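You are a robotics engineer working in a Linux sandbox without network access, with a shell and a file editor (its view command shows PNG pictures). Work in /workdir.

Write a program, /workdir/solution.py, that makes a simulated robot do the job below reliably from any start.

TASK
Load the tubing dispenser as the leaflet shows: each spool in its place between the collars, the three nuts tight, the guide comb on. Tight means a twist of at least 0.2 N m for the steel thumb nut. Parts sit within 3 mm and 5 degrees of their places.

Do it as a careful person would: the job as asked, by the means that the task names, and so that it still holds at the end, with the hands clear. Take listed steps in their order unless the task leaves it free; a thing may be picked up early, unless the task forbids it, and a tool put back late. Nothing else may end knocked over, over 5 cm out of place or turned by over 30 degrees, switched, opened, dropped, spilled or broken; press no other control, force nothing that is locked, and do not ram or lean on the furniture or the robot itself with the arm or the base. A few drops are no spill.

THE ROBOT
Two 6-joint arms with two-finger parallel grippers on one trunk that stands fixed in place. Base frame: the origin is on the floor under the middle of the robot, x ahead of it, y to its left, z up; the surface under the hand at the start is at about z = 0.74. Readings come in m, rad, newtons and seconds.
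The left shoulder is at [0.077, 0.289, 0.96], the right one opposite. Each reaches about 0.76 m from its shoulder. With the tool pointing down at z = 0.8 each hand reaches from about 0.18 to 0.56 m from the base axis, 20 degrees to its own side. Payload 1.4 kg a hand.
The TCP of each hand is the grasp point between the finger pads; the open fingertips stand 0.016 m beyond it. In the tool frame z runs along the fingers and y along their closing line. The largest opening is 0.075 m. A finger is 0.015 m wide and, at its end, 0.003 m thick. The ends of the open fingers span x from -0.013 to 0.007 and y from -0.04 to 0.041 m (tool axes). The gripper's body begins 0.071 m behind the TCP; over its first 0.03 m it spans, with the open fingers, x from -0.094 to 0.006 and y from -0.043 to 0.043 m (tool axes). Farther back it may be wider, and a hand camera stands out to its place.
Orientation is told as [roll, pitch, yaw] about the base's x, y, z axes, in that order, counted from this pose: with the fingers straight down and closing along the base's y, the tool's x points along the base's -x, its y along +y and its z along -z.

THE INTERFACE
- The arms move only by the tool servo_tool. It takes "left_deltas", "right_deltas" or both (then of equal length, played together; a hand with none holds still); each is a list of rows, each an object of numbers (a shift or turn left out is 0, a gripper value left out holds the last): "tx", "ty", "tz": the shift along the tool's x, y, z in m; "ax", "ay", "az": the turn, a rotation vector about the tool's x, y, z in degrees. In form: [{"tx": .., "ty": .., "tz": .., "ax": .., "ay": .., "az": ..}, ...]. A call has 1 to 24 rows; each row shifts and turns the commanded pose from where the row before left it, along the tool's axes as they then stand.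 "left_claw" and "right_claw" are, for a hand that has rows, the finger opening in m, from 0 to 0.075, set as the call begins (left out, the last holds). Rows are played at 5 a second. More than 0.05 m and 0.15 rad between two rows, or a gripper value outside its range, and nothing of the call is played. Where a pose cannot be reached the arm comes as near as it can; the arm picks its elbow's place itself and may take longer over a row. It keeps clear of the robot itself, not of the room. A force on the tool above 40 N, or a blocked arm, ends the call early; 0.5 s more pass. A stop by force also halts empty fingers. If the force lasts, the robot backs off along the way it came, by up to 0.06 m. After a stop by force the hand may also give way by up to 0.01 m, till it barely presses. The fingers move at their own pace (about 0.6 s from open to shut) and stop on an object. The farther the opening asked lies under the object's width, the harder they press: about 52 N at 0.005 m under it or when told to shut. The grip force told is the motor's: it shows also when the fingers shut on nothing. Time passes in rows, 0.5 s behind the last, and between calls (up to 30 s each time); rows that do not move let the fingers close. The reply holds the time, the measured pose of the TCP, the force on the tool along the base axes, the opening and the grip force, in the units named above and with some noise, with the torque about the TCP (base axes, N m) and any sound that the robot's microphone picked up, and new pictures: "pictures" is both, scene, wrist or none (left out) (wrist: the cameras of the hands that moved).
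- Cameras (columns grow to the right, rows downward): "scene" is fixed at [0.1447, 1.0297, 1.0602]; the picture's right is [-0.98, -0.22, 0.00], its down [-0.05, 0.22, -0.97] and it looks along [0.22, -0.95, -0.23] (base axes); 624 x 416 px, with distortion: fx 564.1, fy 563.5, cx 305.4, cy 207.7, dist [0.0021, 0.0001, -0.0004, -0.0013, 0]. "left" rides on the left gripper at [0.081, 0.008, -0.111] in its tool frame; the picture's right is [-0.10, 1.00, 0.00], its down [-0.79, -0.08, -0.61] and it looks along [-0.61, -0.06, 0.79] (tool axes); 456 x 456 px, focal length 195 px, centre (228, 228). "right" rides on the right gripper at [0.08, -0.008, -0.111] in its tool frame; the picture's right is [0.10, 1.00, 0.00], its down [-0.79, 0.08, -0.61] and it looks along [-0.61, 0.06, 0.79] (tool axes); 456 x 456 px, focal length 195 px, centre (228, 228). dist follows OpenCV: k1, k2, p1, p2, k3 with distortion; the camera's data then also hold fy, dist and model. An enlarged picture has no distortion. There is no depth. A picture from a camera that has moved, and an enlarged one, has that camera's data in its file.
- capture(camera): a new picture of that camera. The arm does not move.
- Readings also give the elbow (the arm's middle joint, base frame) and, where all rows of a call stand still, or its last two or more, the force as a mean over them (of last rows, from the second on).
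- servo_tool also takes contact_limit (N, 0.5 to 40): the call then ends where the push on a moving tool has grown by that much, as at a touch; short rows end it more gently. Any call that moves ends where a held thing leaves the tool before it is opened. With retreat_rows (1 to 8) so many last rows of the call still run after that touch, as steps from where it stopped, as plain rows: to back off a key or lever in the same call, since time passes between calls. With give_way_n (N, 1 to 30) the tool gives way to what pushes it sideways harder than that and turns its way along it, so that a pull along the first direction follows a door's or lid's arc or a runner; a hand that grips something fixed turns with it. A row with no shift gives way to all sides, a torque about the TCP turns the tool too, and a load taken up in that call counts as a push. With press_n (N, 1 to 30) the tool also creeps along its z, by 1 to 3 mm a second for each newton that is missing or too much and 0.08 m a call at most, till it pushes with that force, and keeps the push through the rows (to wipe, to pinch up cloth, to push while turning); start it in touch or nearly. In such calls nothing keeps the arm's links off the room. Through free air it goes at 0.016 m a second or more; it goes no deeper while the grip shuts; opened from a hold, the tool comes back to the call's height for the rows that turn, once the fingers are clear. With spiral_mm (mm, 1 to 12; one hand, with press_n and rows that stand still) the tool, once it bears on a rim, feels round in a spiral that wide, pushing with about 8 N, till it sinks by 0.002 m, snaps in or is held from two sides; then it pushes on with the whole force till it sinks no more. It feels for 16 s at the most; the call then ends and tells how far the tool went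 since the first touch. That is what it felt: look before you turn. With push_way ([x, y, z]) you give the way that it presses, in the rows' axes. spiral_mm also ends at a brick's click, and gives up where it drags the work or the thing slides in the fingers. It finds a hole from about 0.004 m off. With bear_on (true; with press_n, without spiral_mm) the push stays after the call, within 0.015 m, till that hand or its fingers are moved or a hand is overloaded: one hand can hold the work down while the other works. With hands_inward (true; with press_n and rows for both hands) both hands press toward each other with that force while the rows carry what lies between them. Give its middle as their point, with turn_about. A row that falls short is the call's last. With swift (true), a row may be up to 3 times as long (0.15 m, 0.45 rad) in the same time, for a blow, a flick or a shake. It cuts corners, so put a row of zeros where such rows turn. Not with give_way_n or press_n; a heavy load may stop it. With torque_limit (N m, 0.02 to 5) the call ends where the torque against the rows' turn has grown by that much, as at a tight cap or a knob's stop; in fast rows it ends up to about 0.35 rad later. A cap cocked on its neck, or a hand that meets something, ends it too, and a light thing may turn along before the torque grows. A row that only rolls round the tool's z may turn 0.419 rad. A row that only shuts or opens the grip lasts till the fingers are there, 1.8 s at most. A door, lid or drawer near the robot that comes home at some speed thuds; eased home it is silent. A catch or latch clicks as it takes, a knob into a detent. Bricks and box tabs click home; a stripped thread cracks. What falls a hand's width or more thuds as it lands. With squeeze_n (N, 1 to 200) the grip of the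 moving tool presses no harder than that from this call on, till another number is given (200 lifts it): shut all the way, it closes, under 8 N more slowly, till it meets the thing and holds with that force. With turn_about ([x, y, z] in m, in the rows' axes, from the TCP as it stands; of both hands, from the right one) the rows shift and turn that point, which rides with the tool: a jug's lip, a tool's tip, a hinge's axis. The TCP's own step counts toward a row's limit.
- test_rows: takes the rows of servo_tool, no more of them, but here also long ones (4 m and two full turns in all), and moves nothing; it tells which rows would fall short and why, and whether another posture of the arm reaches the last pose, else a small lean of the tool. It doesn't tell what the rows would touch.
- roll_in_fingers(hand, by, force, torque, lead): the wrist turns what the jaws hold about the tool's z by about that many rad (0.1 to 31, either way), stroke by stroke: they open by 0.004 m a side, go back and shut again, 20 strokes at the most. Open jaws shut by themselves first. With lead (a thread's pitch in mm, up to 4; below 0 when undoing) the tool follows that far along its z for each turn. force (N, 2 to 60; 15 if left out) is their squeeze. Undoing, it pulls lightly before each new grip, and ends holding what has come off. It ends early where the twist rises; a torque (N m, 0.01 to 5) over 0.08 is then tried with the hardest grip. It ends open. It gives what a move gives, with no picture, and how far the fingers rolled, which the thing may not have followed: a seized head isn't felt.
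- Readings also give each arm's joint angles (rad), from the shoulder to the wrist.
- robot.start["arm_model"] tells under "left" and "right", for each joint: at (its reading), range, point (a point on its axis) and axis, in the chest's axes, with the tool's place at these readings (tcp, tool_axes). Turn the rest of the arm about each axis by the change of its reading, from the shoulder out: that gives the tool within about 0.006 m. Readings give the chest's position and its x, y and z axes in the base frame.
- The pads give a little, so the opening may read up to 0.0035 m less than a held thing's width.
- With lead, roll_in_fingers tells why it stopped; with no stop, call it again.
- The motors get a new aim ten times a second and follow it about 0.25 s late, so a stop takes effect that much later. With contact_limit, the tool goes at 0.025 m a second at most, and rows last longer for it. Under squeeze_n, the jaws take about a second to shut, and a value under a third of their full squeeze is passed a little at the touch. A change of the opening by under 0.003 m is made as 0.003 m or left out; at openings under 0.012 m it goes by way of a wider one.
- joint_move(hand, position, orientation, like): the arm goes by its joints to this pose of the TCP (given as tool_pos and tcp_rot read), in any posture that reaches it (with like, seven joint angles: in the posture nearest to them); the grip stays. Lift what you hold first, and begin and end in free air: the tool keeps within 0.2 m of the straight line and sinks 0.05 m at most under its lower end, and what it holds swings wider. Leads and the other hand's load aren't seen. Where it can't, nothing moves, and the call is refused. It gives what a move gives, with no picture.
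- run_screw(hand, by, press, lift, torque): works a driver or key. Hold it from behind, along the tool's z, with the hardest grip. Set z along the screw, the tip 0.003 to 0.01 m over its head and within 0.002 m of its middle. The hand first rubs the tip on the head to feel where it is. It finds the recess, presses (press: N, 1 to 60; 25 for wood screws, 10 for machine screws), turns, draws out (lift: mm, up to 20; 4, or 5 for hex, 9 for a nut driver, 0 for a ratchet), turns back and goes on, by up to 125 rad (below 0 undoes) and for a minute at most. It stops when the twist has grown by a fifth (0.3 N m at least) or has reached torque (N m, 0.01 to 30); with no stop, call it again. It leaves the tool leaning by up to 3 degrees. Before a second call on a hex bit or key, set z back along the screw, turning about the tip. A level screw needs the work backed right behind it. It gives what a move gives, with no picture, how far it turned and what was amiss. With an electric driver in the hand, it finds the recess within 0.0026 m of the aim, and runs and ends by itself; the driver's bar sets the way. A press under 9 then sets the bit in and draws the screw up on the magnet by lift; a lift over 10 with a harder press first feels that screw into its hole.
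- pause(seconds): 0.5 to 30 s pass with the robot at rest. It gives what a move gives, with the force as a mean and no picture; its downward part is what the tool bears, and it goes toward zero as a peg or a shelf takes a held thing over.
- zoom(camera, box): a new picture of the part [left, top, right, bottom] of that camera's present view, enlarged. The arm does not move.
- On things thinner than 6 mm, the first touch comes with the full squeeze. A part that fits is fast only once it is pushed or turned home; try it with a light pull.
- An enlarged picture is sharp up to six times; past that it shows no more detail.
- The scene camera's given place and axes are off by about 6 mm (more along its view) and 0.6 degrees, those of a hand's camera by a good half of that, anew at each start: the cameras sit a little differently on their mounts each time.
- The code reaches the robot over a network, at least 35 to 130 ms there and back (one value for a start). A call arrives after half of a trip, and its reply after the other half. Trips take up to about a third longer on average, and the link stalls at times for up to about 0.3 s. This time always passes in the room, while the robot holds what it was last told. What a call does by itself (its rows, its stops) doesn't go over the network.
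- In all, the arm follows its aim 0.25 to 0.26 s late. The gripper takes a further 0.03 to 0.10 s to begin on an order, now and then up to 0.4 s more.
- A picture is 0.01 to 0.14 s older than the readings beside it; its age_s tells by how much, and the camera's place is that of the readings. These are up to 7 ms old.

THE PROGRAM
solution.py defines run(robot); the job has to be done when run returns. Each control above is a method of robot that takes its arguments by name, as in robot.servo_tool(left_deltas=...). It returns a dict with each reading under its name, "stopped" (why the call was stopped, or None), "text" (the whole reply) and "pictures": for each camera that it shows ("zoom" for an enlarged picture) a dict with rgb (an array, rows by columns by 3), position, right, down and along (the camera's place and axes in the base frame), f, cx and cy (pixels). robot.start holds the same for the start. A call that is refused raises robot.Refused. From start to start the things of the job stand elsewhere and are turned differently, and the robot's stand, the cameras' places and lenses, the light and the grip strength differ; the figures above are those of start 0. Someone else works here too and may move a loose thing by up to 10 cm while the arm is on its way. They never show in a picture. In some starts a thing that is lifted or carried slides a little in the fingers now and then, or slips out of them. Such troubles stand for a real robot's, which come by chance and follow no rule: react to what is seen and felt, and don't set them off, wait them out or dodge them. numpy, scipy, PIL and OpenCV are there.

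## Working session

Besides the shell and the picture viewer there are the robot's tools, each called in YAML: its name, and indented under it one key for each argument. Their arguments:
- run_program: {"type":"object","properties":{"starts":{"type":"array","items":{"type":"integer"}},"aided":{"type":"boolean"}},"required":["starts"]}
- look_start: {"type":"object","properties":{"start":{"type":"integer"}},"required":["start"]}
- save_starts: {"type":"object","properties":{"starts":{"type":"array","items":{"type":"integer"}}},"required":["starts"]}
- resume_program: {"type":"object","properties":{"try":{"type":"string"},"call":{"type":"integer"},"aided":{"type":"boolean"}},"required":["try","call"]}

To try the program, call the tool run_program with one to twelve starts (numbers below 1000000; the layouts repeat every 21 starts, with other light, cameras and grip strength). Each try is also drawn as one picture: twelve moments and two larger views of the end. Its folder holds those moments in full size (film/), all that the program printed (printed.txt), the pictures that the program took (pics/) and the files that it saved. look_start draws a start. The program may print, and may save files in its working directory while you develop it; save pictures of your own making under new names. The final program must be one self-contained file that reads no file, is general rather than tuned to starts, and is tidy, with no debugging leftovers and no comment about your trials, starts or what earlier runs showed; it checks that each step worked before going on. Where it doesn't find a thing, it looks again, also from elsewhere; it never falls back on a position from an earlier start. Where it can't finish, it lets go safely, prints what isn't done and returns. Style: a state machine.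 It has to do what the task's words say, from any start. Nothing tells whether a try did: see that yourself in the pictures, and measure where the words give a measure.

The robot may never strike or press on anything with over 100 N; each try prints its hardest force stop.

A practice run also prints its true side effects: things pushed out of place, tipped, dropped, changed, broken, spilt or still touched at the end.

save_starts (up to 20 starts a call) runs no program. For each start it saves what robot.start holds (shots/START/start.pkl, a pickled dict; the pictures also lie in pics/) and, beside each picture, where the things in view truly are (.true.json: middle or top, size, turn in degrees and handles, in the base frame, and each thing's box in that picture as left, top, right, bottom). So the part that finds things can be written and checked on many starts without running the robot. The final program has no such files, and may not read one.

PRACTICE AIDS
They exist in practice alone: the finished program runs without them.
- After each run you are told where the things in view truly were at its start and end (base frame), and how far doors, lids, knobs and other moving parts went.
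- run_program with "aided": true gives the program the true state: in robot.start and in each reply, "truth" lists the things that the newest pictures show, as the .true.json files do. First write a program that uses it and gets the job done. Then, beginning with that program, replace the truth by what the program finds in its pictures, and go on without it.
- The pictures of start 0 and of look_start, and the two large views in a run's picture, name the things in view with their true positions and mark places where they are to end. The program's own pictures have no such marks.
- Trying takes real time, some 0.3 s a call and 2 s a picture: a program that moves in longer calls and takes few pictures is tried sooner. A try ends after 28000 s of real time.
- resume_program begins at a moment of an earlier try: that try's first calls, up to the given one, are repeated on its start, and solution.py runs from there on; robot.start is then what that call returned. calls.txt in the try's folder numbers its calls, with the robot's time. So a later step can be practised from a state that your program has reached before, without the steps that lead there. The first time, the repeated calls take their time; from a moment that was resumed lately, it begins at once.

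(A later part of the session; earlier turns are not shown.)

```bash
cd /workdir; cat src/f_bench.py; cat src/g_plan.py
```

```text
# ---------------------------------------------------------------- the bench: seeing things and keeping clear of them

ROD_SPOOLS = ("black", "red", "blue"), ("yellow", "green", "orange")
LAYERS = [("brass collar", 12, [None] * 3), ("spool", 24, ROD_SPOOLS[0]), ("spacer", 60, [None] * 3),
          ("spool", 78, ROD_SPOOLS[1]), ("white collar", 114, [None] * 3)]
STEPS = ([(kind, colour, np.array([0, y, z]) * MM) for kind, z, colours in LAYERS for colour, y in zip(colours, RODS)]
         + [("bar", None, np.array([0, 0, ROD_SHOULDER]) * MM)]
         + [("nut", None, np.array([0, y, ROD_SHOULDER + 12]) * MM) for y in RODS]
         + [("comb", None, np.array([PIN_X, 0, PLATE_TOP]) * MM)])
LOOKOUTS = [(0.36, 0.12, -20, 10), (0.47, 0.06, -30, 22), (0.56, 0.32, 0, 24), (0.4, 0.33, 3, 12),
            (0.27, 0.32, 0, 5), (0.26, 0.08, -40, 0), (0.6, 0.12, -20, 32), (0.64, 0.32, 0, 34)]
FIRST_ROUND, SECOND_ROUND, MAPPING_ROUND, PARKING = (0, 1, 2, 3, 4), (5, 6, 7), (5, 0, 7, 3), 4
GOOD_SCORE, CLEAR_SCORE, SURE_SCORE = 0.42, 0.5, 0.6
TUMBLED, UPRIGHT = np.array([4 * MM, 4 * MM, 6 * MM, 6 * DEG, 6 * DEG, 6 * DEG]), 6 * DEG
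LINK_RADIUS, ARMS_APART, FARTHEST_THING = 0.04, 0.11, 0.72


class Bench:
    """Both arms and all things."""

    def __init__(self, robot):
        self.belief = Belief()
        self.arms = [Arm(robot, self.belief, name) for name in ("right", "left")]
        self.base = Thing(self.belief, "base", BASE)
        self.parts = [Thing(self.belief, kind, SHAPES[kind]) for kind, _, _ in STEPS]
        self.platform = Thing(self.belief, "platform", PLATFORM)
        self.bare, self.misleading = np.zeros(cells(TABLE_CELL).shape[:2], bool), []
        for arm in self.arms:
            View(arm, robot.start["pictures"][arm.name]).fit([arm.fingers], [], [arm.fingers])

    def known(self):
        return [thing for thing in (self.base, *self.parts) if thing.known and (thing.holder is not self.base or self.base.known)]

    def missing(self):
        return [thing for thing in (self.base, *self.parts) if not thing.known]

    def obstacles(self):
        return [self.platform, *self.known()]

    def observe(self, view, *sought):
        """Corrects the belief by a view; gives the score and the number of samples of each thing in it."""
        return dict.fromkeys(sought, (0.0, 0)) | self.fit(view, [thing for thing in self.known() if view.frames(thing.skin())], sought)

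    def fit(self, view, things, sought):
        """Fits things to a view, and reads the colour of the spools that show well."""
        scores = view.fit(things, self.obstacles(), sought)
        for thing, (score, count) in scores.items():
            if thing.kind == "spool" and score > GOOD_SCORE and count > 25:
                thing.colour = spool_colour(view, thing, self.obstacles()) or thing.colour
        return scores

    def rate(self, view, thing):
        """Corrects the belief by a view; gives how well it shows a thing, or that together with what it bears."""
        group = [thing] + [part for part in self.known() if part.holder is thing]
        found = self.observe(view, *group)
        scores, counts = np.array([found[each] for each in group]).T
        return max(scores[0] * (counts[0] > 15), scores @ counts / counts.sum() if counts.sum() > 30 else 0.0)

    def confirm(self, arm, thing, around=0.0, also=(), least=CLEAR_SCORE, guesses=()):
        """Whether an enlarged picture of a thing, and of further points, shows it where it should be or at one
        of the guesses. Unless the first fit is sure, the arm's pose is doubted too, and found anew by the base
        if that bears the thing."""
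        points = np.vstack([thing.skin(), *also])
        view = arm.look(np.vstack([points + around * offset for offset in (*np.eye(3)[:2], *-np.eye(3)[:2])]))
        before, poses = self.belief.snapshot(), [thing.world(), *guesses]
        fits = [(least, before), (self.rate(view, thing), self.belief.snapshot())]
        if guesses or fits[1][0] < SURE_SCORE:
            for pose in poses:
                self.belief.restore(before)
                thing.pose = thing.pose @ inverse(thing.world()) @ pose
                arm.doubt()
                if thing.holder is not self.base or self.rate(view, self.base) > GOOD_SCORE:
                    fits.append((self.rate(view, thing) - 0.03, self.belief.snapshot()))
        score, after = max(fits, key=lambda fit: fit[0])
        REC.note("   confirm", thing.kind, np.array([fit[0] for fit in fits[1:]]) * 100)
        self.belief.restore(after)
        return score > least

    def discover(self, view):
        """Drops the loose parts that a view doesn't bear out, and takes up the missing things that it shows."""
        for thing, (score, count) in self.observe(view, *self.known()[:1]).items():
            if thing in self.parts and thing.holder is None and count > 60 and score < 0.2:
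                thing.known = False
        found = [(merit + (kind == "base"), kind, pose) for kind in {thing.kind for thing in self.missing()}
                 for merit, pose in (round_candidates if SHAPES[kind].round else long_candidates)(view, kind)]
        for merit, kind, pose in sorted(found, key=lambda each: -each[0]):
            shape = SHAPES[kind]
            if shape.round:
                on_plate = along_sight(view, pose, TABLE + PLATE_TOP * MM)
                pose = (on_plate if self.base.known and self.base.distance(on_plate[None, :3, 3]) < 2 * MM
                        else along_sight(view, pose, floor_under(view, pose, shape)))
            thing = next((thing for thing in self.missing() if thing.kind == kind and not thing.fallen), None)
            if thing and merit > 0.45 and self.may_be_at(kind, pose) and self.is_free(thing, pose):
                thing.settle(pose, RESTING * (3, 3, 1, 1, 1, 1))
                thing.colour = None
                score, count = self.fit(view, [thing], [thing])[thing]
                thing.known = (score > GOOD_SCORE and count > (25 if shape.round else 100) and self.is_free(thing, thing.world())
                               and (kind != "bar" or bar_holes_show(view, thing.world())))

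    def lies(self, view, thing, place, guesses):
        """The lies of a round thing near this place that an enlarged picture bears out, the likeliest first,
        each as its pose and the belief that goes with it."""
        close = view.arm.look(place + 2.4 * thing.shape.skin)
        before, fits = self.belief.snapshot(), []
        near = [pose for pose in guesses if length(pose[:2, 3] - place[:2]) < 1.5 * thing.shape.width]
        for pose in near[-4:] + likely_lies(close, thing, place, self.obstacles()):
            thing.settle(pose, TUMBLED)
            self.fit(close, [thing], [thing])
            score = all_round_score(close, thing, self.obstacles())
            REC.note("   lie", score, transform(thing.world(), UP * thing.shape.height / 2) / MM, thing.world()[:3, 2] * 100) if score > 0.35 else None
            if score > GOOD_SCORE and self.is_free(thing, thing.world()):
                fits.append((score, thing.world(), self.belief.snapshot()))
            self.belief.restore(before)
        return [fit[1:] for fit in sorted(fits, key=lambda fit: -fit[0])]

    def seek_fallen(self, view, thing, guesses):
        """Looks for a round thing that may lie in any way. It is found when its likeliest lie agrees with one of
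        the guesses, which are what earlier views have borne out."""
        others, earlier = [other for other in self.obstacles() if other is not self.base], list(guesses)
        places = [np.array([*pose[:2, 3], TABLE]) for pose in earlier[-1:] if view.frames(transform(pose, thing.shape.skin))]
        places += [place for place in odd_places(view, thing, others) if all(length(place - there) > 0.015 for there in places)]
        for place in [place for place in places if self.may_be_at(thing.kind, frame(place))][:3]:
            lies = self.lies(view, thing, place, earlier)
            if lies and any(thing.shape.lies_alike(lies[0][0], pose) for pose in earlier):
                self.belief.restore(lies[0][1])
                if lean_of(thing.world()) < UPRIGHT:
                    thing.settle(frame(thing.place()), RESTING + (0, 0, 3 * MM, 0, 0, 0))
                thing.doubt(TUMBLED / 2 * (lean_of(thing.world()) > 0))
                return
            guesses += [pose for pose, _ in lies[1::-1]]

    def is_free(self, thing, pose):
        """Whether no other thing takes up the core of one at this pose."""
        core = transform(pose, 0.6 * thing.shape.skin + 0.2 * thing.shape.height * UP)
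        return all(other.distance(core) > 0 for other in self.known() if other is not thing)

    def may_be_at(self, kind, pose):
        """Whether this pose is within reach, and no such thing has been sought there in vain."""
        return (min(arm.reach(pose[:3, 3]) for arm in self.arms) < FARTHEST_THING
                and all(gap(pose, there)[0] > 0.02 for each, there in self.misleading if each == kind))

    def go_to(self, arm, hand):
        """Whether there was a way for the hand to this pose."""
        try:
            self.park(self.other(arm))
            self.travel(arm, hand)
        except NoWay:
            return False
        return True

    def map_table(self, part):
        """Finds out afresh where the table is bare, but for this part."""
        places = cells(TABLE_CELL)
        local = transform(inverse(part.world()), np.dstack([places, np.full(places.shape[:2], TABLE + 5 * MM)]))
        seen = np.min([solid.distance(local.reshape(-1, 3)) for solid in part.shape.solids], axis=0) < 0.016
        for arm, number in itertools.product(self.arms, MAPPING_ROUND):
            if self.go_to(arm, self.lookout(arm, number)):
                view = arm.look()
                self.discover(view)
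                seen |= bare_table(view).ravel()
        self.bare = cv2.erode(seen.reshape(places.shape[:2]).astype(np.uint8), np.ones((5, 5))) > 0

    def is_bare(self, points):
        index = np.round((points[:, :2] - AREA[0]) / TABLE_CELL).astype(int)
        return (index >= 0).all() and (index < self.bare.shape).all() and self.bare[tuple(index.T)].all()

    def at_rim(self, points):
        """Whether some of these points are on the bare table and some are not, as on both sides of a tray's rim."""
        return len({self.is_bare(point[None]) for point in points}) > 1

    def lookout(self, arm, number):
        x, y, yaw, tilt = LOOKOUTS[number]
        return arm.gaze(np.array([x, arm.side * y, TABLE]), 0.35, arm.side * yaw * DEG, tilt * DEG)

    def outlooks(self, arm, place):
        """Poses of a hand from which it sees this place from different sides."""
        poses = []
        for turn in (0, -0.5, 0.5):
            options = [arm.gaze(place, distance, arm.bearing(place) + turn, tilt * DEG)
                       for distance in (0.22, 0.28, 0.34) for tilt in (12, 24, 36, 48, 0, -12, -24)]
            poses += [hand for hand in options if arm.solve(hand)[1] > 0.01 and abs(hand[1, 3]) < max(SHOULDER[1], abs(place[1]))
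                      and arm.sees(hand, place[None] - (0.012, 0, 0)) and self.clearance(arm, hand, arm.opening) > 0.025][:1]
        return poses

    def other(self, arm):
        return self.arms[arm is self.arms[0]]

    def park(self, arm):
        if gap(arm.hand(), self.lookout(arm, PARKING))[0] > 0.03:
            self.travel(arm, self.lookout(arm, PARKING))

    def room(self, points, ignored=(), most=0.03):
        """How far these points stay from everything; a base that is being sought counts where it last stood."""
        for thing in (self.platform, self.base, *(part for part in self.parts if part.known)):
            if thing not in ignored and thing.holder not in self.arms:
                near = points[np.linalg.norm(points[:, :2] - thing.place()[:2], axis=1) < thing.shape.reach + most]
                most = min(most, thing.distance(near)) if len(near) else most
        return most

    def clearance(self, arm, hand, opening, load=None, ignored=()):
        """How far the arm stays from everything, with the points load that it carries."""
        body = transform(hand, BODY_SKIN)
        points = np.vstack([body, transform(hand, finger_skin(opening))] + ([] if load is None else [load]))
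        return min(body[:, 2].min() - TRAY_RIM, self.room(points, ignored), self.elbow_room(arm, hand),
                   self.room(skeleton(hand, arm.side), [*ignored, self.platform], 0.03 + LINK_RADIUS) - LINK_RADIUS)

    def elbow_room(self, arm, hand):
        """How far the arm stays from the other one when that is parked."""
        own, other = (np.vstack([skeleton(pose, side), transform(pose, HAND_CORE)])
                      for pose, side in ((hand, arm.side), (self.lookout(self.other(arm), PARKING), -arm.side)))
        return np.linalg.norm(own[:, None] - other, axis=2).min() - ARMS_APART

    def way(self, arm, start, goal, opening, part=None, hold=None):
        """The stops of the shortest clear way of a hand, two at the most between its ends, or None.
        It may carry a part; hold is its pose in the frame of that. Straight over an end, or behind it along
        the fingers, the room there will do."""
        load = part and transform(inverse(hold), part.shape.skin)

        def room(hand):
            return self.clearance(arm, hand, opening, part and transform(hand, load), [part])

        def needed(hand, end, free):
            offset = hand[:3, 3] - end[:3, 3]
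            return free - 2 * MM + 0.25 * min(length(offset - np.clip(offset @ out, 0, 0.06) * out) for out in (UP, -end[:3, 2]))

        @functools.cache
        def is_clear(first, last, margin):
            poses = arm.route(stops[first], stops[last])
            poses += [between(before, after, 0.5) for before, after in zip([stops[first], *poses], poses)]
            return all(hand[2, 3] > min(start[2, 3], goal[2, 3]) - 0.015
                       and room(hand) > min(margin, *(needed(hand, end, free) for end, free in ends)) for hand in poses)

        ends = [(start, room(start)), (goal, room(goal))]
        stops = [start, goal] + [stop for hand in (start, between(start, goal, 0.5), goal) for stop in arm.above(hand)]
        apart = [[np.dot(gap(first, last), (1, 0.1)) + 0.03 for last in stops] for first in stops]
        for margin in (0.018, 0.006):
            free = [number for number in range(2, len(stops)) if room(stops[number]) > margin]
            ways = [(0, *via, 1) for count in range(3) for via in itertools.permutations(free, count)]
            for way in sorted(ways, key=lambda way: sum(apart[first][last] for first, last in zip(way, way[1:]))):
                if all(is_clear(first, last, margin) for first, last in sorted(zip(way, way[1:]), key=min)):
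                    REC.note("   way", way, margin)
                    return [stops[number] for number in way]
        return None

    def travel(self, arm, goal):
< truncated lines 246-269 >
...     self.opening = min(width + 0.02, 0.075) if width else 0.0


def pinch(width, floor, tilt, yaw=0.0, along=0.0):
    """The grasp whose lowest corner is floor mm over the part's underside; the angles are in degrees."""
    axes, sin = hand_axes(yaw * DEG, tilt * DEG), np.sin(tilt * DEG)
    point = np.array([0, along, floor + 4 * np.cos(tilt * DEG) + max(5 * sin, -9 * sin)]) * MM
    return Grasp(frame(point - axes @ GRIP_POINT, axes), width * MM, -0.006 * abs(tilt - 25) - 0.004 * abs(along))


GRASPS = {"bar": [pinch(26, 3.5, tilt, 90, along) for tilt in range(0, 60, 8) for along in (0, -30, 30, -58, -85)],
          "comb": [pinch(32, 16, tilt) for tilt in range(-30, 60, 5)] + [pinch(16, 3.5, tilt, 90) for tilt in range(0, 40, 8)],
          "nut": [pinch(25, 5, tilt) for tilt in range(0, 62, 5)]}
GRASPS |= {kind: [pinch(SHAPES[kind].width / MM, floor, tilt) for tilt in range(-15, 62, 5)]
           for kind, floor in (("brass collar", 4), ("spacer", 6), ("white collar", 4), ("spool", 8))}


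def spun(pose, angle):
    return pose @ standing(0, 0, 0, angle)


def towed(pose, hole, shift):
    """The pose of the bar after the hole at this distance from its middle has been drawn by a small shift."""
    front, back = transform(pose, [(0, hole, 0), (0, -0.8 * hole, 0)])
    return shifted(turned(pose, UP * np.cross(front - back, shift)[2] / (1.8 * hole) ** 2, front), shift)


class Station:
    """A way for an arm to hold a part at a place: how the part is turned there, how far short of the place
    the hand must stop, and how far it can turn a nut in one stroke."""

    def __init__(self, merit, arm, grasp, place, pose, short=0.0, sweep=0.0):
        self.merit, self.arm, self.grasp, self.short, self.sweep = merit, arm, grasp, short, sweep
        self.place, self.pose, self.turn = place, pose, inverse(place) @ pose


class Plan:
    """An arm takes a part from one station to another. Its aim is to seat the part, to set it aside or to tow it."""

    def __init__(self, part, source, goal, aim="seat"):
        self.part, self.source, self.goal, self.aim = part, source, goal, aim
        self.arm, self.grasp, self.released = source.arm, source.grasp, False
        self.merit = min(source.merit, goal.merit) + 0.2 * max(source.merit, goal.merit)


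def best(options):
    return max(filter(None, options), key=lambda option: option.merit, default=None)


def ranked(options):
    return sorted(options, key=lambda option: -option.merit)


class Planner:
    def __init__(self, bench):
        self.bench, self.failed = bench, []

    def entry(self, pose):
        """How far above this pose a part meets the tips of the rods or pins; 0 away from them."""
        x, y, z = transform(inverse(self.bench.base.world()), pose[:3, 3]) / MM
        if abs(x) < 10 and min(abs(y - rod) for rod in RODS) < 10:
            return (ROD_TOP - z) * MM
        return (PIN_TOP - z) * MM if abs(x - PIN_X) < 5 and abs(y) < 5 else 0.0

    def rise(self, pose):
        """How far a part must be lifted from this pose to be free."""
        return max(self.entry(pose) + 0.014, 0.02) if self.entry(pose) else HOVER

    def shortfall(self, arm, part, pose, grasp):
        """How far above this pose the hand must stop to stay clear; None if the part can't be let go there."""
        hand, lowest = pose @ grasp.hand, None
        for height in np.linspace(self.rise(pose), 0, int(self.rise(pose) / 0.01) + 2):
            if self.bench.clearance(arm, lifted(hand, height), grasp.opening, ignored=[part]) < LEAST_ROOM:
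                break
            lowest = height
        return lowest if lowest is not None and lowest <= max(self.entry(pose) - 0.04, 0) else None

    def ease(self, arm, pose, grasp, spare=LEAST_SPARE):
        """A rating of the arm's posture over and at this pose of a part, or None if that is out of reach."""
        hands = pose @ grasp.hand, lifted(pose @ grasp.hand, self.rise(pose))
        (q, low), (_, high) = map(arm.solve, hands)
        if min(low, high) < spare or (arm.side * pose[1, 3] < -0.1 and self.bench.elbow_room(arm, hands[1]) < 0.025):
            return None
        failures = sum(plan.arm is arm and gap(plan.grasp.hand, grasp.hand)[1] < 12 * DEG for plan in self.failed)
        return (min(low, high, 0.03) / 0.03 - 0.2 * abs(q[5]) - 0.2 * abs(q[4] - np.pi / 2)
                + grasp.merit - 0.25 * failures - 0.15 * (not arm.sees(hands[0], pose[None, :3, 3])))

    def station(self, arm, part, pose, grasp):
        """The best way to hold a part that stands like this with this grasp, or None."""
        if part.kind == "nut" and self.entry(pose):
            return self.sweep(arm, part, pose, grasp)
        facing = arm.bearing(pose[:3, 3]) - yaw_of(pose)
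        alike = [spun(pose, turn) for turn in (facing + np.arange(-50, 51, 10) * DEG if part.shape.round else (0, np.pi))]
        if part.kind == "bar" and self.entry(pose):
            alike = [each @ frame(axes=rot((0, roll * DEG, 0))) for each in alike for roll in range(-12, 13, 3)]
        rated = [(merit - 8 * lean_of(each), each) for each in alike
                 for merit in [self.ease(arm, each, grasp)] if merit is not None]
        for merit, each in sorted(rated, key=lambda pair: -pair[0]):
            short = self.shortfall(arm, part, each, grasp)
            if short is not None:
                short = self.entry(pose) - 0.01 if lean_of(each) > 7 * DEG else short
                squeeze = max(0.012 - self.bench.platform.distance(transform(each @ grasp.hand, BODY_SKIN)), 0)
                return Station(merit - 4 * short - 30 * squeeze, arm, grasp, pose, each, short)
        return None

    def sweep(self, arm, part, place, grasp):
        """The station from which the hand can turn a nut farthest clockwise in one stroke, or None.
        The wider the stroke, the more reach it must leave to spare."""
        pose = spun(place, arm.bearing(place[:3, 3]) - yaw_of(place))

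        def works(angle):
            return (self.ease(arm, spun(pose, angle), grasp, max(abs(angle) / SWEEP_STEP * 3 * MM, LEAST_SPARE)) is not None
                    and self.bench.clearance(arm, spun(pose, angle) @ grasp.hand, grasp.opening, ignored=[part]) > LEAST_ROOM)

        ends = [0.0, 0.0]
        for end, step in enumerate((SWEEP_STEP, -SWEEP_STEP)):
            while abs(ends[end]) < WIDEST_SWEEP / 2 - DEG and works(ends[end] + step):
                ends[end] += step
        sweep = ends[0] - ends[1]
        if sweep < 25 * DEG or not works(0):
            return None
        merit = sweep / WIDEST_SWEEP + 0.3 * min(self.ease(arm, spun(pose, angle), grasp) for angle in (0, *ends))
        return Station(merit, arm, grasp, place, spun(pose, ends[0]), sweep=sweep)

    def stations(self, part, pose, like=None):
        """All ways to hold a part at this pose, or those with the arm and grasp of one of the stations like."""
        holds = ([(arm, grasp) for arm in self.bench.arms for grasp in GRASPS[part.kind]] if like is None
                 else [(station.arm, station.grasp) for station in like])
        return [station for arm, grasp in holds for station in [self.station(arm, part, pose, grasp)] if station]

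    def has_way(self, plan):
        """Whether the part can be carried from the one station to the other."""
        start, goal = (lifted(station.pose @ plan.grasp.hand, self.rise(station.pose)) for station in (plan.source, plan.goal))
        return self.bench.way(plan.arm, start, goal, plan.grasp.width, plan.part, plan.grasp.hand) is not None

    def direct(self, parts, goals):
        """The best plan that takes one of the parts to one of the stations goals in one grasp, or None."""
        plans = [Plan(part, source, goal) for part in parts for goal in goals
                 for source in self.stations(part, part.world(), [goal])]
        return next(filter(self.has_way, ranked(plans)[:12]), None)

    def spots(self, part):
        """Poses on the bare table at which a part can be set down, those near the robot's middle first."""
        outline = np.vstack([part.shape.skin, circle(part.shape.width / 2 + 0.016, 0)[:, :3]])
        places = [(x, y) for x in np.arange(0.24, 0.6, 0.02) for y in np.arange(-0.3, 0.41, 0.02)]
        poses = [standing(x, y, TABLE, yaw) for x, y in sorted(places, key=lambda at: np.hypot(at[0] - 0.34, at[1] / 2))
                 for yaw in ([0] if part.shape.round else np.arange(-90, 90, 10) * DEG)]
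        return [pose for pose in poses for points in [transform(pose, outline)] if self.bench.is_bare(points)
                and points[:, 0].min() > PLATFORM_FRONT * MM + 0.012 and self.bench.room(points, [part]) > 0.008]

    def relay(self, part, goals):
        """A plan that sets a part down where another grasp can take it on to one of the stations goals, or None."""
        sources = self.stations(part, part.world())
        onwards, spots = {}, self.spots(part) if sources else []
        for spot in spots[::len(spots) // 150 + 1]:
            onward = best(Plan(part, source, goal) for goal in goals for source in self.stations(part, spot, [goal]))
            plan = onward and best(Plan(part, source, goal, "aside")
                                   for source in sources for goal in self.stations(part, spot, [source]))
            if plan:
                plan.merit = min(plan.merit, onward.merit) + 0.2 * max(plan.merit, onward.merit) - RELAY_COST
                onwards[plan] = onward
            if len(onwards) > 16:
                break
        return next((plan for plan in ranked(onwards) if self.has_way(plan) and self.has_way(onwards[plan])), None)

    def as_it_lies(self, arm, part, pose, grasp):
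        """The station that holds a part at just this pose with this grasp, or None."""
        merit = self.ease(arm, pose, grasp)
        return Station(merit, arm, grasp, pose, pose) if merit is not None and self.shortfall(arm, part, pose, grasp) == 0 else None

    def holds_on_fallen(self, part):
        """The stations that take a round part by its body, however it lies, with the pads about along its axis.
        Where a tray's rim may run between the fingers, they stay over it if they can."""
        pose, body, width = part.world(), part.shape.solids[0], GRASPS[part.kind][0].width
        middle, axis = transform(pose, UP * (body.low + body.high) / 2), pose[:3, 2]
        yaws = np.arctan2(axis[1], axis[0]) + np.arange(0, 360, 15) * DEG
        for arm, yaw, tilt in itertools.product(self.bench.arms, yaws, RIGHTING_TILTS):
            axes, lowest = hand_axes(yaw, tilt), middle[2] - (2 + 4 * length(axis[:2])) * MM
            hand, askew = frame(middle - axes @ GRIP_POINT, axes), abs(axes[:, 1] @ axis)
            astride = lowest < TRAY_RIM and self.bench.at_rim(middle + np.outer((-1, 1), axes[:, 1]) * (width / 2 + 0.012))
            if astride and middle[2] > TRAY_RIM + 2 * MM:
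                lowest, astride = TRAY_RIM + MM, False
            hand = lifted(hand, max(lowest - transform(hand, finger_skin(width))[:, 2].min(), 0))
            if askew < 0.3:
                yield self.as_it_lies(arm, part, pose, Grasp(inverse(pose) @ hand, width, -4 * askew - 4 * astride))

    def righting(self, part):
        """A plan that sets a fallen part down so that it comes to stand or, where one grasp can't turn it that far,
        so that it lies still on its rim or its top within easy reach. None if there is none."""
        turns, spots = [], [spot[:3, 3] for spot in self.spots(part) if spot[0, 3] > NEAREST_RIGHTING]
        for source, tilt in itertools.product(filter(None, self.holds_on_fallen(part)), RIGHTING_TILTS):
            axes = hand_axes(0, tilt) @ source.grasp.hand[:3, :3].T
            lean = lean_of(axes) if part.shape.underside else np.arccos(min(abs(axes[2, 2]), 1))
            for lie, most in ((0, 23 * DEG if part.kind == "nut" else 36 * DEG), (np.pi / 2, 12 * DEG), (np.pi, 23 * DEG)):
                if abs(lean - lie) < most:
                    turns.append((source.merit - 2 * lie - 3 * abs(lean - lie) - 0.3 * abs(tilt - 15 * DEG), source, axes, lie))
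        for _, source, axes, lie in sorted(turns, key=lambda turn: -turn[0])[:80]:
            arm, grasp = source.arm, source.grasp
            places = [place for place in spots if not lie or arm.reach(place) < EASY_REACH]
            for place in sorted(places, key=lambda place: length(place[:2] - (0.38, 0.15 * arm.side)))[:75:3]:
                pose = part.shape.resting(place, rot(UP * arm.bearing(place)) @ axes)
                pose = lifted(pose, max(TABLE + 3 * MM - transform(pose @ grasp.hand, finger_skin(grasp.width))[:, 2].min(), 0))
                goal = self.as_it_lies(arm, part, pose, grasp)
                if goal and self.has_way(plan := Plan(part, source, goal, "right")):
                    return plan
        return None

    def hook(self, bar, hole, shift):
        """The best station for a shut hand to set its corner in this hole of the bar and draw it by shift, or None."""
        pose, hooks = bar.world(), []
        for arm, turn, tilt in itertools.product(self.bench.arms, range(-45, 46, 15), range(25, 50, 6)):
            axes = hand_axes(arm.bearing(transform(pose, (0, hole, 0))) + turn * DEG - yaw_of(pose), tilt * DEG)
            grasp = Grasp(frame((0, hole, BAR.height + 2 * MM) - axes @ FINGER_CORNER, axes), 0.0)
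            merit = self.ease(arm, pose, grasp)
            if merit is not None:
                hooks.append(Station(merit, arm, grasp, pose, pose))
        for hook in ranked(hooks):
            hands = [shifted(pose @ hook.grasp.hand, part * shift + height * UP)
                     for part in np.linspace(0, 1, 5) for height in (-4 * MM, HOVER)]
            if all(hook.arm.solve(hand)[1] > LEAST_SPARE
                   and self.bench.clearance(hook.arm, hand, 0.0, ignored=[bar]) > 4 * MM for hand in hands):
                return hook
        return None

    def tow(self, bar):
        """A plan that draws the bar along the table to where a hand can take it, or None."""
        tows = []
        for hole, heading in itertools.product((RODS[0] * MM, RODS[-1] * MM), np.arange(105, 256, 15) * DEG):
            pose, step = bar.world(), 0.015 * arm_plane(heading)[0]
            for steps in range(1, 10):
                pose = towed(pose, hole, step)
                skin = transform(pose, BAR.skin)
                if not self.bench.is_bare(skin) or self.bench.room(skin, [bar]) < 8 * MM:
                    break
                onward = best(self.stations(bar, pose))
                tows.append(((onward.merit if onward else -2 - 5 * pose[0, 3]) - 0.03 * steps, hole, steps * step, pose))
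        for merit, hole, shift, pose in sorted(tows, key=lambda each: -each[0]):
            hook = self.hook(bar, hole, shift) if length(shift) > 0.02 else None
            if hook:
                return Plan(bar, hook, Station(merit, hook.arm, hook.grasp, pose, pose), "tow")
        return None
```

```bash
cd /workdir; tail -n 12 src/f_bench.py; head -n 16 src/g_plan.py; cat src/e_motion.py; cat src/b_shapes.py
```

```text
        return None

    def travel(self, arm, goal):
        """Takes the hand and its load to goal."""
        start, part = arm.hand(), arm.load()
        stops = self.way(arm, start, goal, arm.opening, part, part and inverse(part.world()) @ start)
        if stops is None:
            raise NoWay(f"the {arm.name} arm has no clear way")
        arm.follow(arm.route(*stops))
        if gap(arm.hand(), goal)[0] > 0.025:
            raise Trouble(f"the {arm.name} arm has not come to the end of its way")

# ---------------------------------------------------------------- choosing arm and grasp

HOVER, LEAST_SPARE, LEAST_ROOM = 0.03, 4 * MM, 1.8 * MM
FAIR_MERIT, RELAY_COST = 0.35, 0.5
SWEEP_STEP, WIDEST_SWEEP = 10 * DEG, 120 * DEG
RIGHTING_TILTS, NEAREST_RIGHTING, EASY_REACH = np.arange(-30, 51, 10) * DEG, 0.27, 0.42
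FINGER_CORNER = np.array([5.9, 0, 15.9]) * MM


class Grasp:
    """A hand's pose in the frame of a part, the part's width between the pads, and a rating."""

    def __init__(self, hand, width, merit=0.0):
        self.hand, self.width, self.merit = hand, width, merit
        self.opening = min(width + 0.02, 0.075) if width else 0.0

# ---------------------------------------------------------------- moving an arm

class Trouble(Exception):
    """A step went wrong; the state machine decides how to go on."""


class NoWay(Trouble):
    """The arm has not moved, for want of a clear way."""


ROW_SHIFT, ROW_TURN, CALL_ROWS = 0.048, 0.145, 24
HIGHEST_HAND = TABLE + 0.29
BIAS = np.array([0, -2, -2, -1, 0, 0.5]) / 1000
FRICTION = np.array([4.4, 4.2, 9, 10.3, 8, 6.4]) / 1000
LOAD_FRICTION = np.array([0, 1.26, 0, 0, 0, 0]) / 1000
STIFFNESS = np.array([80, 80, 80, 40, 10, 10])
GRIP_POINT = np.array([1, 0, 12]) * MM


def paces(first, last, shift, turn=0.1):
    """For each row, the part of the way from first to last that is done; it begins and ends slowly."""
    distance, angle = gap(first, last)
    count = int(np.ceil(max(distance / shift, angle / turn))) + 2
    pace = np.minimum(np.minimum(np.arange(count) + 1.0, np.arange(count, 0, -1) - 0.5) / 2.5, 1) ** 1.5
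    return np.cumsum(pace) / pace.sum()


class Arm(ArmModel):
    """Moves a hand to true poses. The aim, the joint angles commanded, leads by the lag of friction and load."""

    def __init__(self, robot, belief, name):
        super().__init__(belief, name)
        self.robot = robot
        self.begin_at(robot.start)
        picture = robot.start["pictures"][name]
        self.lens = picture["f"], np.array([picture["cx"], picture["cy"]]), len(picture["rgb"])
        self.fingers.settle(self.world(), [0.5 * MM] * 3 + [0.2 * DEG] * 3, self)

    def begin_at(self, reply):
        """At the start, and after a stop of either arm, the commanded pose is the measured one."""
        self.read(reply)
        self.aim, self.command = self.q, forward(self.q, self.side)[0]

    def load(self):
        return next((thing for thing in self.belief.members
                     if getattr(thing, "holder", None) is self and thing is not self.fingers), None)

    def play(self, aims, opening=None, **options):
        """Takes the aim through these joint angles, in one row each unless that is too far."""
        path = [self.aim]
        for goal in np.clip(aims, LOWEST + (0, 0, 0.3, 0, 0, 0), HIGHEST):
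            distance, angle = gap(forward(path[-1], self.side)[0], forward(goal, self.side)[0])
            path += list(np.linspace(path[-1], goal, int(1.05 * max(distance / ROW_SHIFT, angle / ROW_TURN)) + 2)[1:])
        if opening is not None:
            options[self.name + "_claw"] = float(np.clip(opening, 0, 0.075))
        for first in range(1, len(path), CALL_ROWS):
            self.send(path[first:first + CALL_ROWS], options)

    def send(self, aims, options):
        """One call. The rows are rounded as the robot rounds them, so that the commanded pose stays known."""
        rows, command = [], self.command
        for aim in aims:
            step = inverse(command) @ forward(aim, self.side)[0]
            shift, turn = step[:3, 3].round(4), (rotvec(step) / DEG).round(2)
            command = command @ frame(shift, rot(turn * DEG))
            rows.append(dict(zip(("tx", "ty", "tz", "ax", "ay", "az"), [*shift.tolist(), *turn.tolist()])))
        self.read(self.robot.servo_tool(**{self.name + "_deltas": rows}, **options))
        self.aim, self.command = aims[-1], command
        if self.reply["stopped"]:
            for member in self.belief.members:
                if isinstance(member, Arm):
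                    member.begin_at(self.reply)
            raise Trouble(f"the {self.name} arm was {self.reply['stopped']}")
        if "out of reach" in self.reply["text"]:
            self.regain()

    def regain(self):
        """Commands the pose that the hand has, since a row that fell short leaves the commanded one unknown."""
        self.aim = self.q + self.lags(self.q)[0]
        self.command = forward(self.aim, self.side)[0]
        self.read(self.robot.joint_move(hand=self.name, position=self.command[:3, 3].tolist(),
                                        orientation=angles_of(self.command).tolist(), like=np.insert(self.aim, 2, 0).tolist()))
        REC.note("   PRINT regained", (self.aim - self.q) / MM)

    def grip(self, opening, **options):
        self.play([self.aim], opening, **options)

    def lags(self, q):
        """How far the aim must lead the joints to hold them here, and how much more to move them."""
        pose, points, axes = forward(q, self.side)
        weight = self.load().shape.weight if self.load() else 0.0
        return (BIAS + weight * np.cross(axes, pose[:3, 3] - points)[:, 2] / STIFFNESS,
                FRICTION + LOAD_FRICTION * np.abs(gravity_torques(q, self.side)))

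    def twist(self):
        """The torque with which the hand turns what it holds clockwise, as seen from above."""
        return self.reply[self.name + "_moment"][2]

    def follow(self, poses, wait=0, **options):
        """Takes the hand through the poses, after so many rows of waiting."""
        q, way, travel = self.q.copy(), self.way.copy(), np.zeros(6)
        bias, friction = self.lags(q)
        pull = np.clip((self.aim - q - bias) / friction, -1.3, 1.3)
        aims = [self.aim] * wait
        for pose in poses:
            step = self.solve(pose, way)[0] - q
            step *= np.abs(step) > 0.0005
            travel = np.where(step * travel < 0, 0, travel) + step
            way, q, pull = np.clip(way + step / 0.003, -1, 1), q + step, np.where(step, np.sign(step), pull)
            bias, friction = self.lags(q)
            aims.append(q + bias + pull * friction)
        self.play(aims, **options)
        REC.notes.append((REC.n(), self.name, q.copy(), self.q.copy(), self.aim.copy(), pull.copy(), travel.copy(), True, bias, friction, self.opening, REC.load(self), REC.state))
        moved = np.abs(travel) > 0.008
        self.way[moved] = pull[moved]

    def move(self, goal, shift=0.03, **options):
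        start = self.hand()
        self.follow([between(start, goal, part) for part in paces(start, goal, shift)], **options)

    def sink(self, depth, **options):
        """Lowers the aim as it is, so that each joint goes on against the same friction."""
        aimed = forward(self.aim, self.side)[0]
        self.play([backward(lifted(aimed, -depth * part), self.side)[0]
                   for part in paces(aimed, lifted(aimed, depth), 0.007)], **options)

    def land(self, goal, points, within):
        """Comes down on goal, and does so again while these points of the hand miss their places sideways."""
        allowance = np.zeros(3)
        for tolerance in (*within * 1.15 ** np.arange(7), 5 * MM):
            self.move(shifted(goal, allowance), shift=0.01)
            misses = transform(goal, points) - transform(self.hand(), points)
            REC.note("   land", misses[:, :2].ravel() / MM, "high", -misses[:, 2] / MM)
            if (np.linalg.norm(misses[:, :2], axis=1).max() < tolerance
                    and np.abs(misses[:, 2]).max() < 2 * MM + tolerance / 2):
                return
            if np.abs(misses).max() > 0.016:
                break
            allowance = np.clip(allowance + 0.35 * misses.mean(0), -4 * MM, 4 * MM)
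            self.move(lifted(goal, 0.012), shift=0.012)
        raise Trouble(f"the {self.name} hand does not get to its goal")

    def route(self, *stops):
        """Poses on a way through these stops on which the joints turn evenly."""
        poses = []
        for first, last in zip(stops, stops[1:]):
            start, end = (backward(pose, self.side)[0] for pose in (first, last))
            poses += [forward(start + part * (end - start), self.side)[0] for part in paces(first, last, 0.036)]
        return poses

    def above(self, hand):
        """The poses within reach among some that lie above this one and nearer to the shoulder, or behind it."""
        inward = -arm_plane(self.bearing(hand[:3, 3]))[0]
        poses = [shifted(hand, back * inward + up * UP) for back in (0, 0.04, 0.09, 0.16) for up in (0.02, 0.06, 0.11, 0.18)]
        poses.append(shifted(hand, -0.04 * hand[:3, 2]))
        return [pose for pose in poses if pose[2, 3] < HIGHEST_HAND and self.solve(pose)[1] > 5 * MM]

    def look(self, points=None):
        """A picture; it is taken anew if the arm has crept on since its last reading."""
        picture = self.picture(points)
        if length(picture["position"] - (forward(self.q, self.side)[0] @ CAMERA_MOUNTS[self.name])[:3, 3]) > 2 * MM:
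            REC.note("   crept")
            self.read(self.robot.pause(seconds=0.8))
            picture = self.picture(points)
        return View(self, picture)

    def picture(self, points, margin=10):
        """What the hand's camera shows; given points, enlarged to a square round them."""
        if points is None:
            return self.robot.capture(camera=self.name)["pictures"][self.name]
        focal, centre, size = self.lens
        local = transform(inverse(self.camera()), points)
        pixels = (centre + focal * local[:, :2] / local[:, 2:].clip(0.02)).clip(0, size)
        side = int(np.clip(np.ptp(pixels, axis=0).max() + 2 * margin, size / 6, size))
        left, top = (int(value) for value in np.clip((pixels.min(0) + pixels.max(0) - side) / 2, 0, size - side))
        return self.robot.zoom(camera=self.name, box=[left, top, left + side, top + side])["pictures"]["zoom"]

    def gaze(self, target, distance, yaw, tilt):
        """The hand's pose that puts the target this far off in the part of the picture clear of the fingers."""
        axes = hand_axes(yaw, tilt)
        sight = np.array([-0.13, 0, 0.99])
        return frame(target - axes @ (distance * sight + CAMERA_MOUNTS[self.name][:3, 3]), axes)

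    def sees(self, hand, points):
        """Whether most of these points are in sight from this pose of the hand, past the robot's platform."""
        eye = (hand @ inverse(self.fingers.pose) @ self.mount())[:3, 3]
        return PLATFORM.solids[0].hides(points, eye, np.zeros(len(points))).mean() < 0.3

    def reach(self, place):
        return length(place[:2] - SHOULDER[:2] * (1, self.side))

    def bearing(self, place):
        return np.arctan2(place[1] - self.side * SHOULDER[1], place[0] - SHOULDER[0])


# ---------------------------------------------------------------- shapes

class Drum:
    """An upright cylinder."""

    def __init__(self, radius, low, high, x=0.0, y=0.0, ends=(True, True)):
        self.radius, self.low, self.high = radius * MM, low * MM, high * MM
        self.middle, self.ends = np.array([x, y]) * MM, ends

    def outlines(self, eye):
        lines = [circle(self.radius, z, *self.middle) for z, seen in zip((self.low, self.high), self.ends) if seen]
        away = eye[:2] - self.middle
        if length(away) > self.radius:
            for sign in (-1, 1):
                angle = np.arctan2(away[1], away[0]) + sign * np.arccos(self.radius / length(away))
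                x, y = self.middle + self.radius * np.array([np.cos(angle), np.sin(angle)])
                lines.append(straight((x, y, self.low), (x, y, self.high), (np.cos(angle), np.sin(angle), 0)))
        return lines

    def hides(self, points, eye, grow):
        start, way = points[:, :2] - self.middle, eye - points
        a, b = (way[:, :2] ** 2).sum(1) + 1e-12, (start * way[:, :2]).sum(1)
        root = np.sqrt(np.maximum(b * b - a * ((start ** 2).sum(1) - (self.radius + grow) ** 2), 0))
        caps = np.sort((np.array([self.low - grow, self.high + grow]) - points[:, 2]) / (way[:, 2] + 1e-12), 0)
        return np.maximum((-b - root) / a, caps[0]).clip(0) < np.minimum((-b + root) / a, caps[1]).clip(None, 1)

    def distance(self, points):
        sideways = np.linalg.norm(points[:, :2] - self.middle, axis=1) - self.radius
        return outside(np.stack([sideways, np.maximum(self.low - points[:, 2], points[:, 2] - self.high)], 1))


class Block:
    """A convex solid, given by its faces' outward normals and their distances from the origin."""

    def __init__(self, normals, offsets):
        scale = np.linalg.norm(normals, axis=1)
        self.normals, self.offsets = np.array(normals) / scale[:, None], np.array(offsets) * MM / scale

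    def outlines(self, eye):
        return []

    def hides(self, points, eye, grow):
        rate = (eye - points) @ self.normals.T + 1e-12
        crossing = (self.offsets + grow[:, None] - points @ self.normals.T) / rate
        return np.where(rate < 0, crossing, 0).max(1).clip(0) < np.where(rate > 0, crossing, 1).min(1).clip(None, 1)

    def distance(self, points):
        return outside(points @ self.normals.T - self.offsets)


class Box(Block):
    """A box. If its edges are rounded, only its contour is sought; a tint is the colour that ends there."""

    def __init__(self, xs, ys, zs, rounding=0.0, tint=None):
        self.limits, self.rounding, self.tint = np.array([xs, ys, zs]) * MM, rounding * MM, tint
        offsets = np.array([-xs[0], -ys[0], -zs[0], xs[1], ys[1], zs[1]])
        super().__init__(np.vstack([-np.eye(3), np.eye(3)]), offsets - 0.3 * rounding)

    def outlines(self, eye):
        lines, core = [], self.limits + (self.rounding, -self.rounding)
        for along, a, b in ((0, 1, 2), (1, 2, 0), (2, 0, 1)):
            for i, j in ((0, 0), (0, 1), (1, 0), (1, 1)):
                ends, out = np.zeros((2, 3)), np.zeros(3)
                ends[:, along], ends[:, a], ends[:, b] = core[along], core[a, i], core[b, j]
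                out[a], out[b] = 2 * i - 1, 2 * j - 1
                facing = np.count_nonzero((eye - ends[0]) * out > 0)
                if facing == 1 or (facing == 2 and not self.rounding):
                    normal = np.cross(eye - ends[0], np.eye(3)[along])
                    normal *= np.sign(normal @ out) / length(normal)
                    lines.append(straight(*ends + self.rounding * normal, out, self.tint))
        return lines


def outside(excesses):
    return np.linalg.norm(excesses.clip(0), axis=1) + excesses.max(1).clip(None, 0)


def line(points, tangents, outward, tint=None):
    """Edge samples as rows of: point, tangent, outward direction, colour that falls off outward."""
    columns = points, tangents, outward, (0, 0, 0) if tint is None else tint
    return np.hstack([np.broadcast_to(column, points.shape) for column in columns])


def circle(radius, z, x=0.0, y=0.0):
    angles = np.linspace(0, 2 * np.pi, int(16 + 1.4 * radius / MM), endpoint=False)
    outward = np.stack([np.cos(angles), np.sin(angles), 0 * angles], 1)
    return line((x, y, z) + radius * outward, np.cross(UP, outward), outward)


def straight(start, end, outward, tint=None):
    span = np.subtract(end, start)
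    count = int(np.clip(length(span) / (2.5 * MM), 2, 40))
    return line(start + np.outer((np.arange(count) + 0.5) / count, span), span / length(span), outward, tint)


def lattice(*spans):
    """Points on the faces of a box whose spans are given in mm."""
    ticks = [np.linspace(low, high, int((high - low) / 8) + 2) for low, high in spans]
    points = np.stack(np.meshgrid(*ticks), -1).reshape(-1, 3)
    return points[((points == points.min(0)) | (points == points.max(0))).any(1)] * MM


class Shape:
    """Solids and further edges (holes, printed rings), about the middle of the thing's underside.
    The first solid is the body; the edges of the underside are sought only from below, or on a thing that lies."""

    def __init__(self, solids, marks=(), width=0, height=0, reach=None, weight=0.0, underside=()):
        self.solids, self.marks, self.underside, self.weight = solids, list(marks), list(underside), weight
        self.width, self.height = width * MM, height * MM
        self.round = reach is None
        self.reach = self.width / 2 if self.round else reach * MM
        if self.round:
            self.skin = np.vstack([circle(self.reach, z)[::2, :3] for z in (0, self.height / 2, self.height)])
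        else:
            self.skin = lattice((-width / 2, width / 2), (-reach, reach), (0, height))

    def outlines(self, eye, fallen):
        from_below = eye[2] < 0.6 * length(eye) * fallen
        return [edge for solid in self.solids for edge in solid.outlines(eye)] + self.marks + self.underside * int(from_below)

    def lies_alike(self, first, second):
        """Whether a round thing looks about the same in these two poses."""
        middles, cos = [transform(pose, UP * self.height / 2) for pose in (first, second)], first[:3, 2] @ second[:3, 2]
        return length(np.subtract(*middles)) < 0.015 and (cos if self.underside else abs(cos)) > 0.96

    def resting(self, place, axes):
        """The pose with these axes in which a round thing rests on the level of place, with its middle over it."""
        middle = axes[:, 2] * self.height / 2
        return frame(place - (*middle[:2], (self.skin @ axes[2]).min()), axes)


def holes(radius, height, ys=(0,)):
    return [circle(radius * MM, z * MM, 0, y * MM) for y in ys for z in (0, height)]


def collar(width, height, weight):
    return Shape([Drum(width / 2, 0.7, height - 0.7)], holes(8, height) + holes(width / 2 - 0.7, height),
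                 width, height, weight=weight)


def finger_solids(opening):
    """The fingers and the gripper's body in the tool's frame."""
    half = opening / 2 / MM
    solids = [Box((-100, 14), (-70, 70), (-100, -52))]
    for s in (-1, 1):
        sides = [(0, -s, 0), (1, 0, 0.11), (-1, 0, 0.66), (0, 0, 1), (0, 0, -1)]
        solids.append(Block(sides + [(0, s, 0.09)], [-half, 7.7, 18.2, 16, 15, half + 4.3]))
        solids.append(Block(sides + [(0, s, 0.42)], [-half, 8, 18.2, -15, 60, half - 0.7]))
    return solids


def finger_skin(opening):
    """Points on the fingers in the tool's frame."""
    return np.array([(x, sign * (opening / 2 / MM + y), z) for z in np.linspace(-56, 16, 10)
                     for x in np.linspace(0.66 * z - 18.2, 7.7 - 0.11 * z, 3 + int((16 - z) / 10))
                     for y in (0, max(4.3 - 0.09 * z, -0.7 - 0.42 * z)) for sign in (-1, 1)]) * MM


def finger_shape(opening):
    """The outline of the fingers' ends as the hand's camera sees it."""
    corners = np.array([(-31.4, 0, -20.2), (-7.9, 0, 15.65), (5.85, 0, 15.9), (5.85, 2.87, 15.9),
                        (9.3, 5.6, -15.5), (10.4, 10.9, -31.2)]) * MM + (0, opening / 2, 0)
    marks = []
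    for mirror in ((1, -1, 1), (1, 1, 1)):
        for start, end, outward in zip(corners, corners[1:], ((0, -1, 0), (0, -1, 0), UP, (0, 1, 0), (0, 1, 0))):
            trim = 0.15 * (end - start)
            marks.append(straight((start + trim) * mirror, (end - trim) * mirror, np.multiply(outward, mirror), DARK))
    return Shape([], marks, reach=60)


BODY_SKIN = np.vstack([lattice((-96, 12), (-48, 48), (-105, -55)), lattice((-78, -10), (-34, 34), (-200, -105))[::2],
                       lattice((12, 66), (-10, 10), (-120, -104)),
                       transform(frame((0.081, 0, -0.11), rot((0, -38 * DEG, 0))), lattice((-15, 15), (-24, 24), (-18, 12)))])
HAND_CORE = np.array([(-44, 0, -125), (-60, 0, -80), (-20, 0, -80), (-15, 0, -40), (0, 0, -10), (25, 0, -110), (70, 0, -110)]) * MM
BLUISH, REDDISH, DARK = (-0.9, 0, 0.9), (0.9, -0.9, 0), (-0.58, -0.58, -0.58)
RODS = (88, 0, -88)
PLATE_TOP, ROD_SHOULDER, ROD_TOP = 12, 127, 146.5
PIN_X, PIN_YS, PIN_TOP = -50, (110, -110), 23.2
TEETH = [group + offset for group in (70, 0, -70) for offset in (-13, 0, 13)]

BASE = Shape(
    [Box((-65.3, 45.6), (-129.6, 129.6), (2.7, PLATE_TOP), 2, BLUISH)]
    + [Drum(5.85, PLATE_TOP, ROD_SHOULDER - 1.5, y=y, ends=(False, True)) for y in RODS]
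    + [Drum(3.8, ROD_SHOULDER - 1, ROD_TOP - 2.5, y=y, ends=(False, False)) for y in RODS]
    + [Drum(3, PLATE_TOP, PIN_TOP - 1.5, PIN_X, y, ends=(True, False)) for y in PIN_YS],
    [circle(2.95 * MM, (ROD_TOP - 0.2) * MM, 0, y * MM) for y in RODS]
    + [circle(1.9 * MM, PIN_TOP * MM, PIN_X * MM, y * MM) for y in PIN_YS], 110, ROD_TOP, reach=146)
SPOOL = Shape([Drum(26.5, 2, 34, ends=(False, False)), Drum(28, 34, 36), Drum(28, 0, 2)],
              holes(8, 36) + holes(23.5, 36) + holes(26.9, 36), 56, 36, weight=0.55)
NUT = Shape([Drum(12.5, 5, 15, ends=(False, True)), Drum(8, 1.5, 5, ends=(False, False))], [circle(4.35 * MM, 15 * MM)], 26, 15,
            weight=0.55, underside=[circle(radius * MM, z * MM) for radius, z in ((12.5, 5), (7.8, 0), (5.9, 0), (4.35, 1.6))])
BAR = Shape([Box((-13, 13), (-108, 108), (0, 12))], holes(4.7, 12, RODS), 26, 12, reach=109, weight=1.5)
COMB = Shape([Box((-8, 8), (-120, 120), (0, 12), 0.4, REDDISH)]
             + [Box((-4, 4), (y - 2.9, y + 2.9), (11, 30), 1) for y in TEETH],
             holes(3.6, 12, PIN_YS), 16, 30, reach=121, weight=0.9)
PLATFORM_FRONT = 172
PLATFORM = Shape([Box((-200, PLATFORM_FRONT), (-445, 445), (790, 865))], reach=480)
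SHAPES = {"base": BASE, "brass collar": collar(26, 12, 0.5), "spacer": collar(28, 18, 0.15),
          "white collar": collar(32, 12, 0.1), "spool": SPOOL, "nut": NUT, "bar": BAR, "comb": COMB}
```

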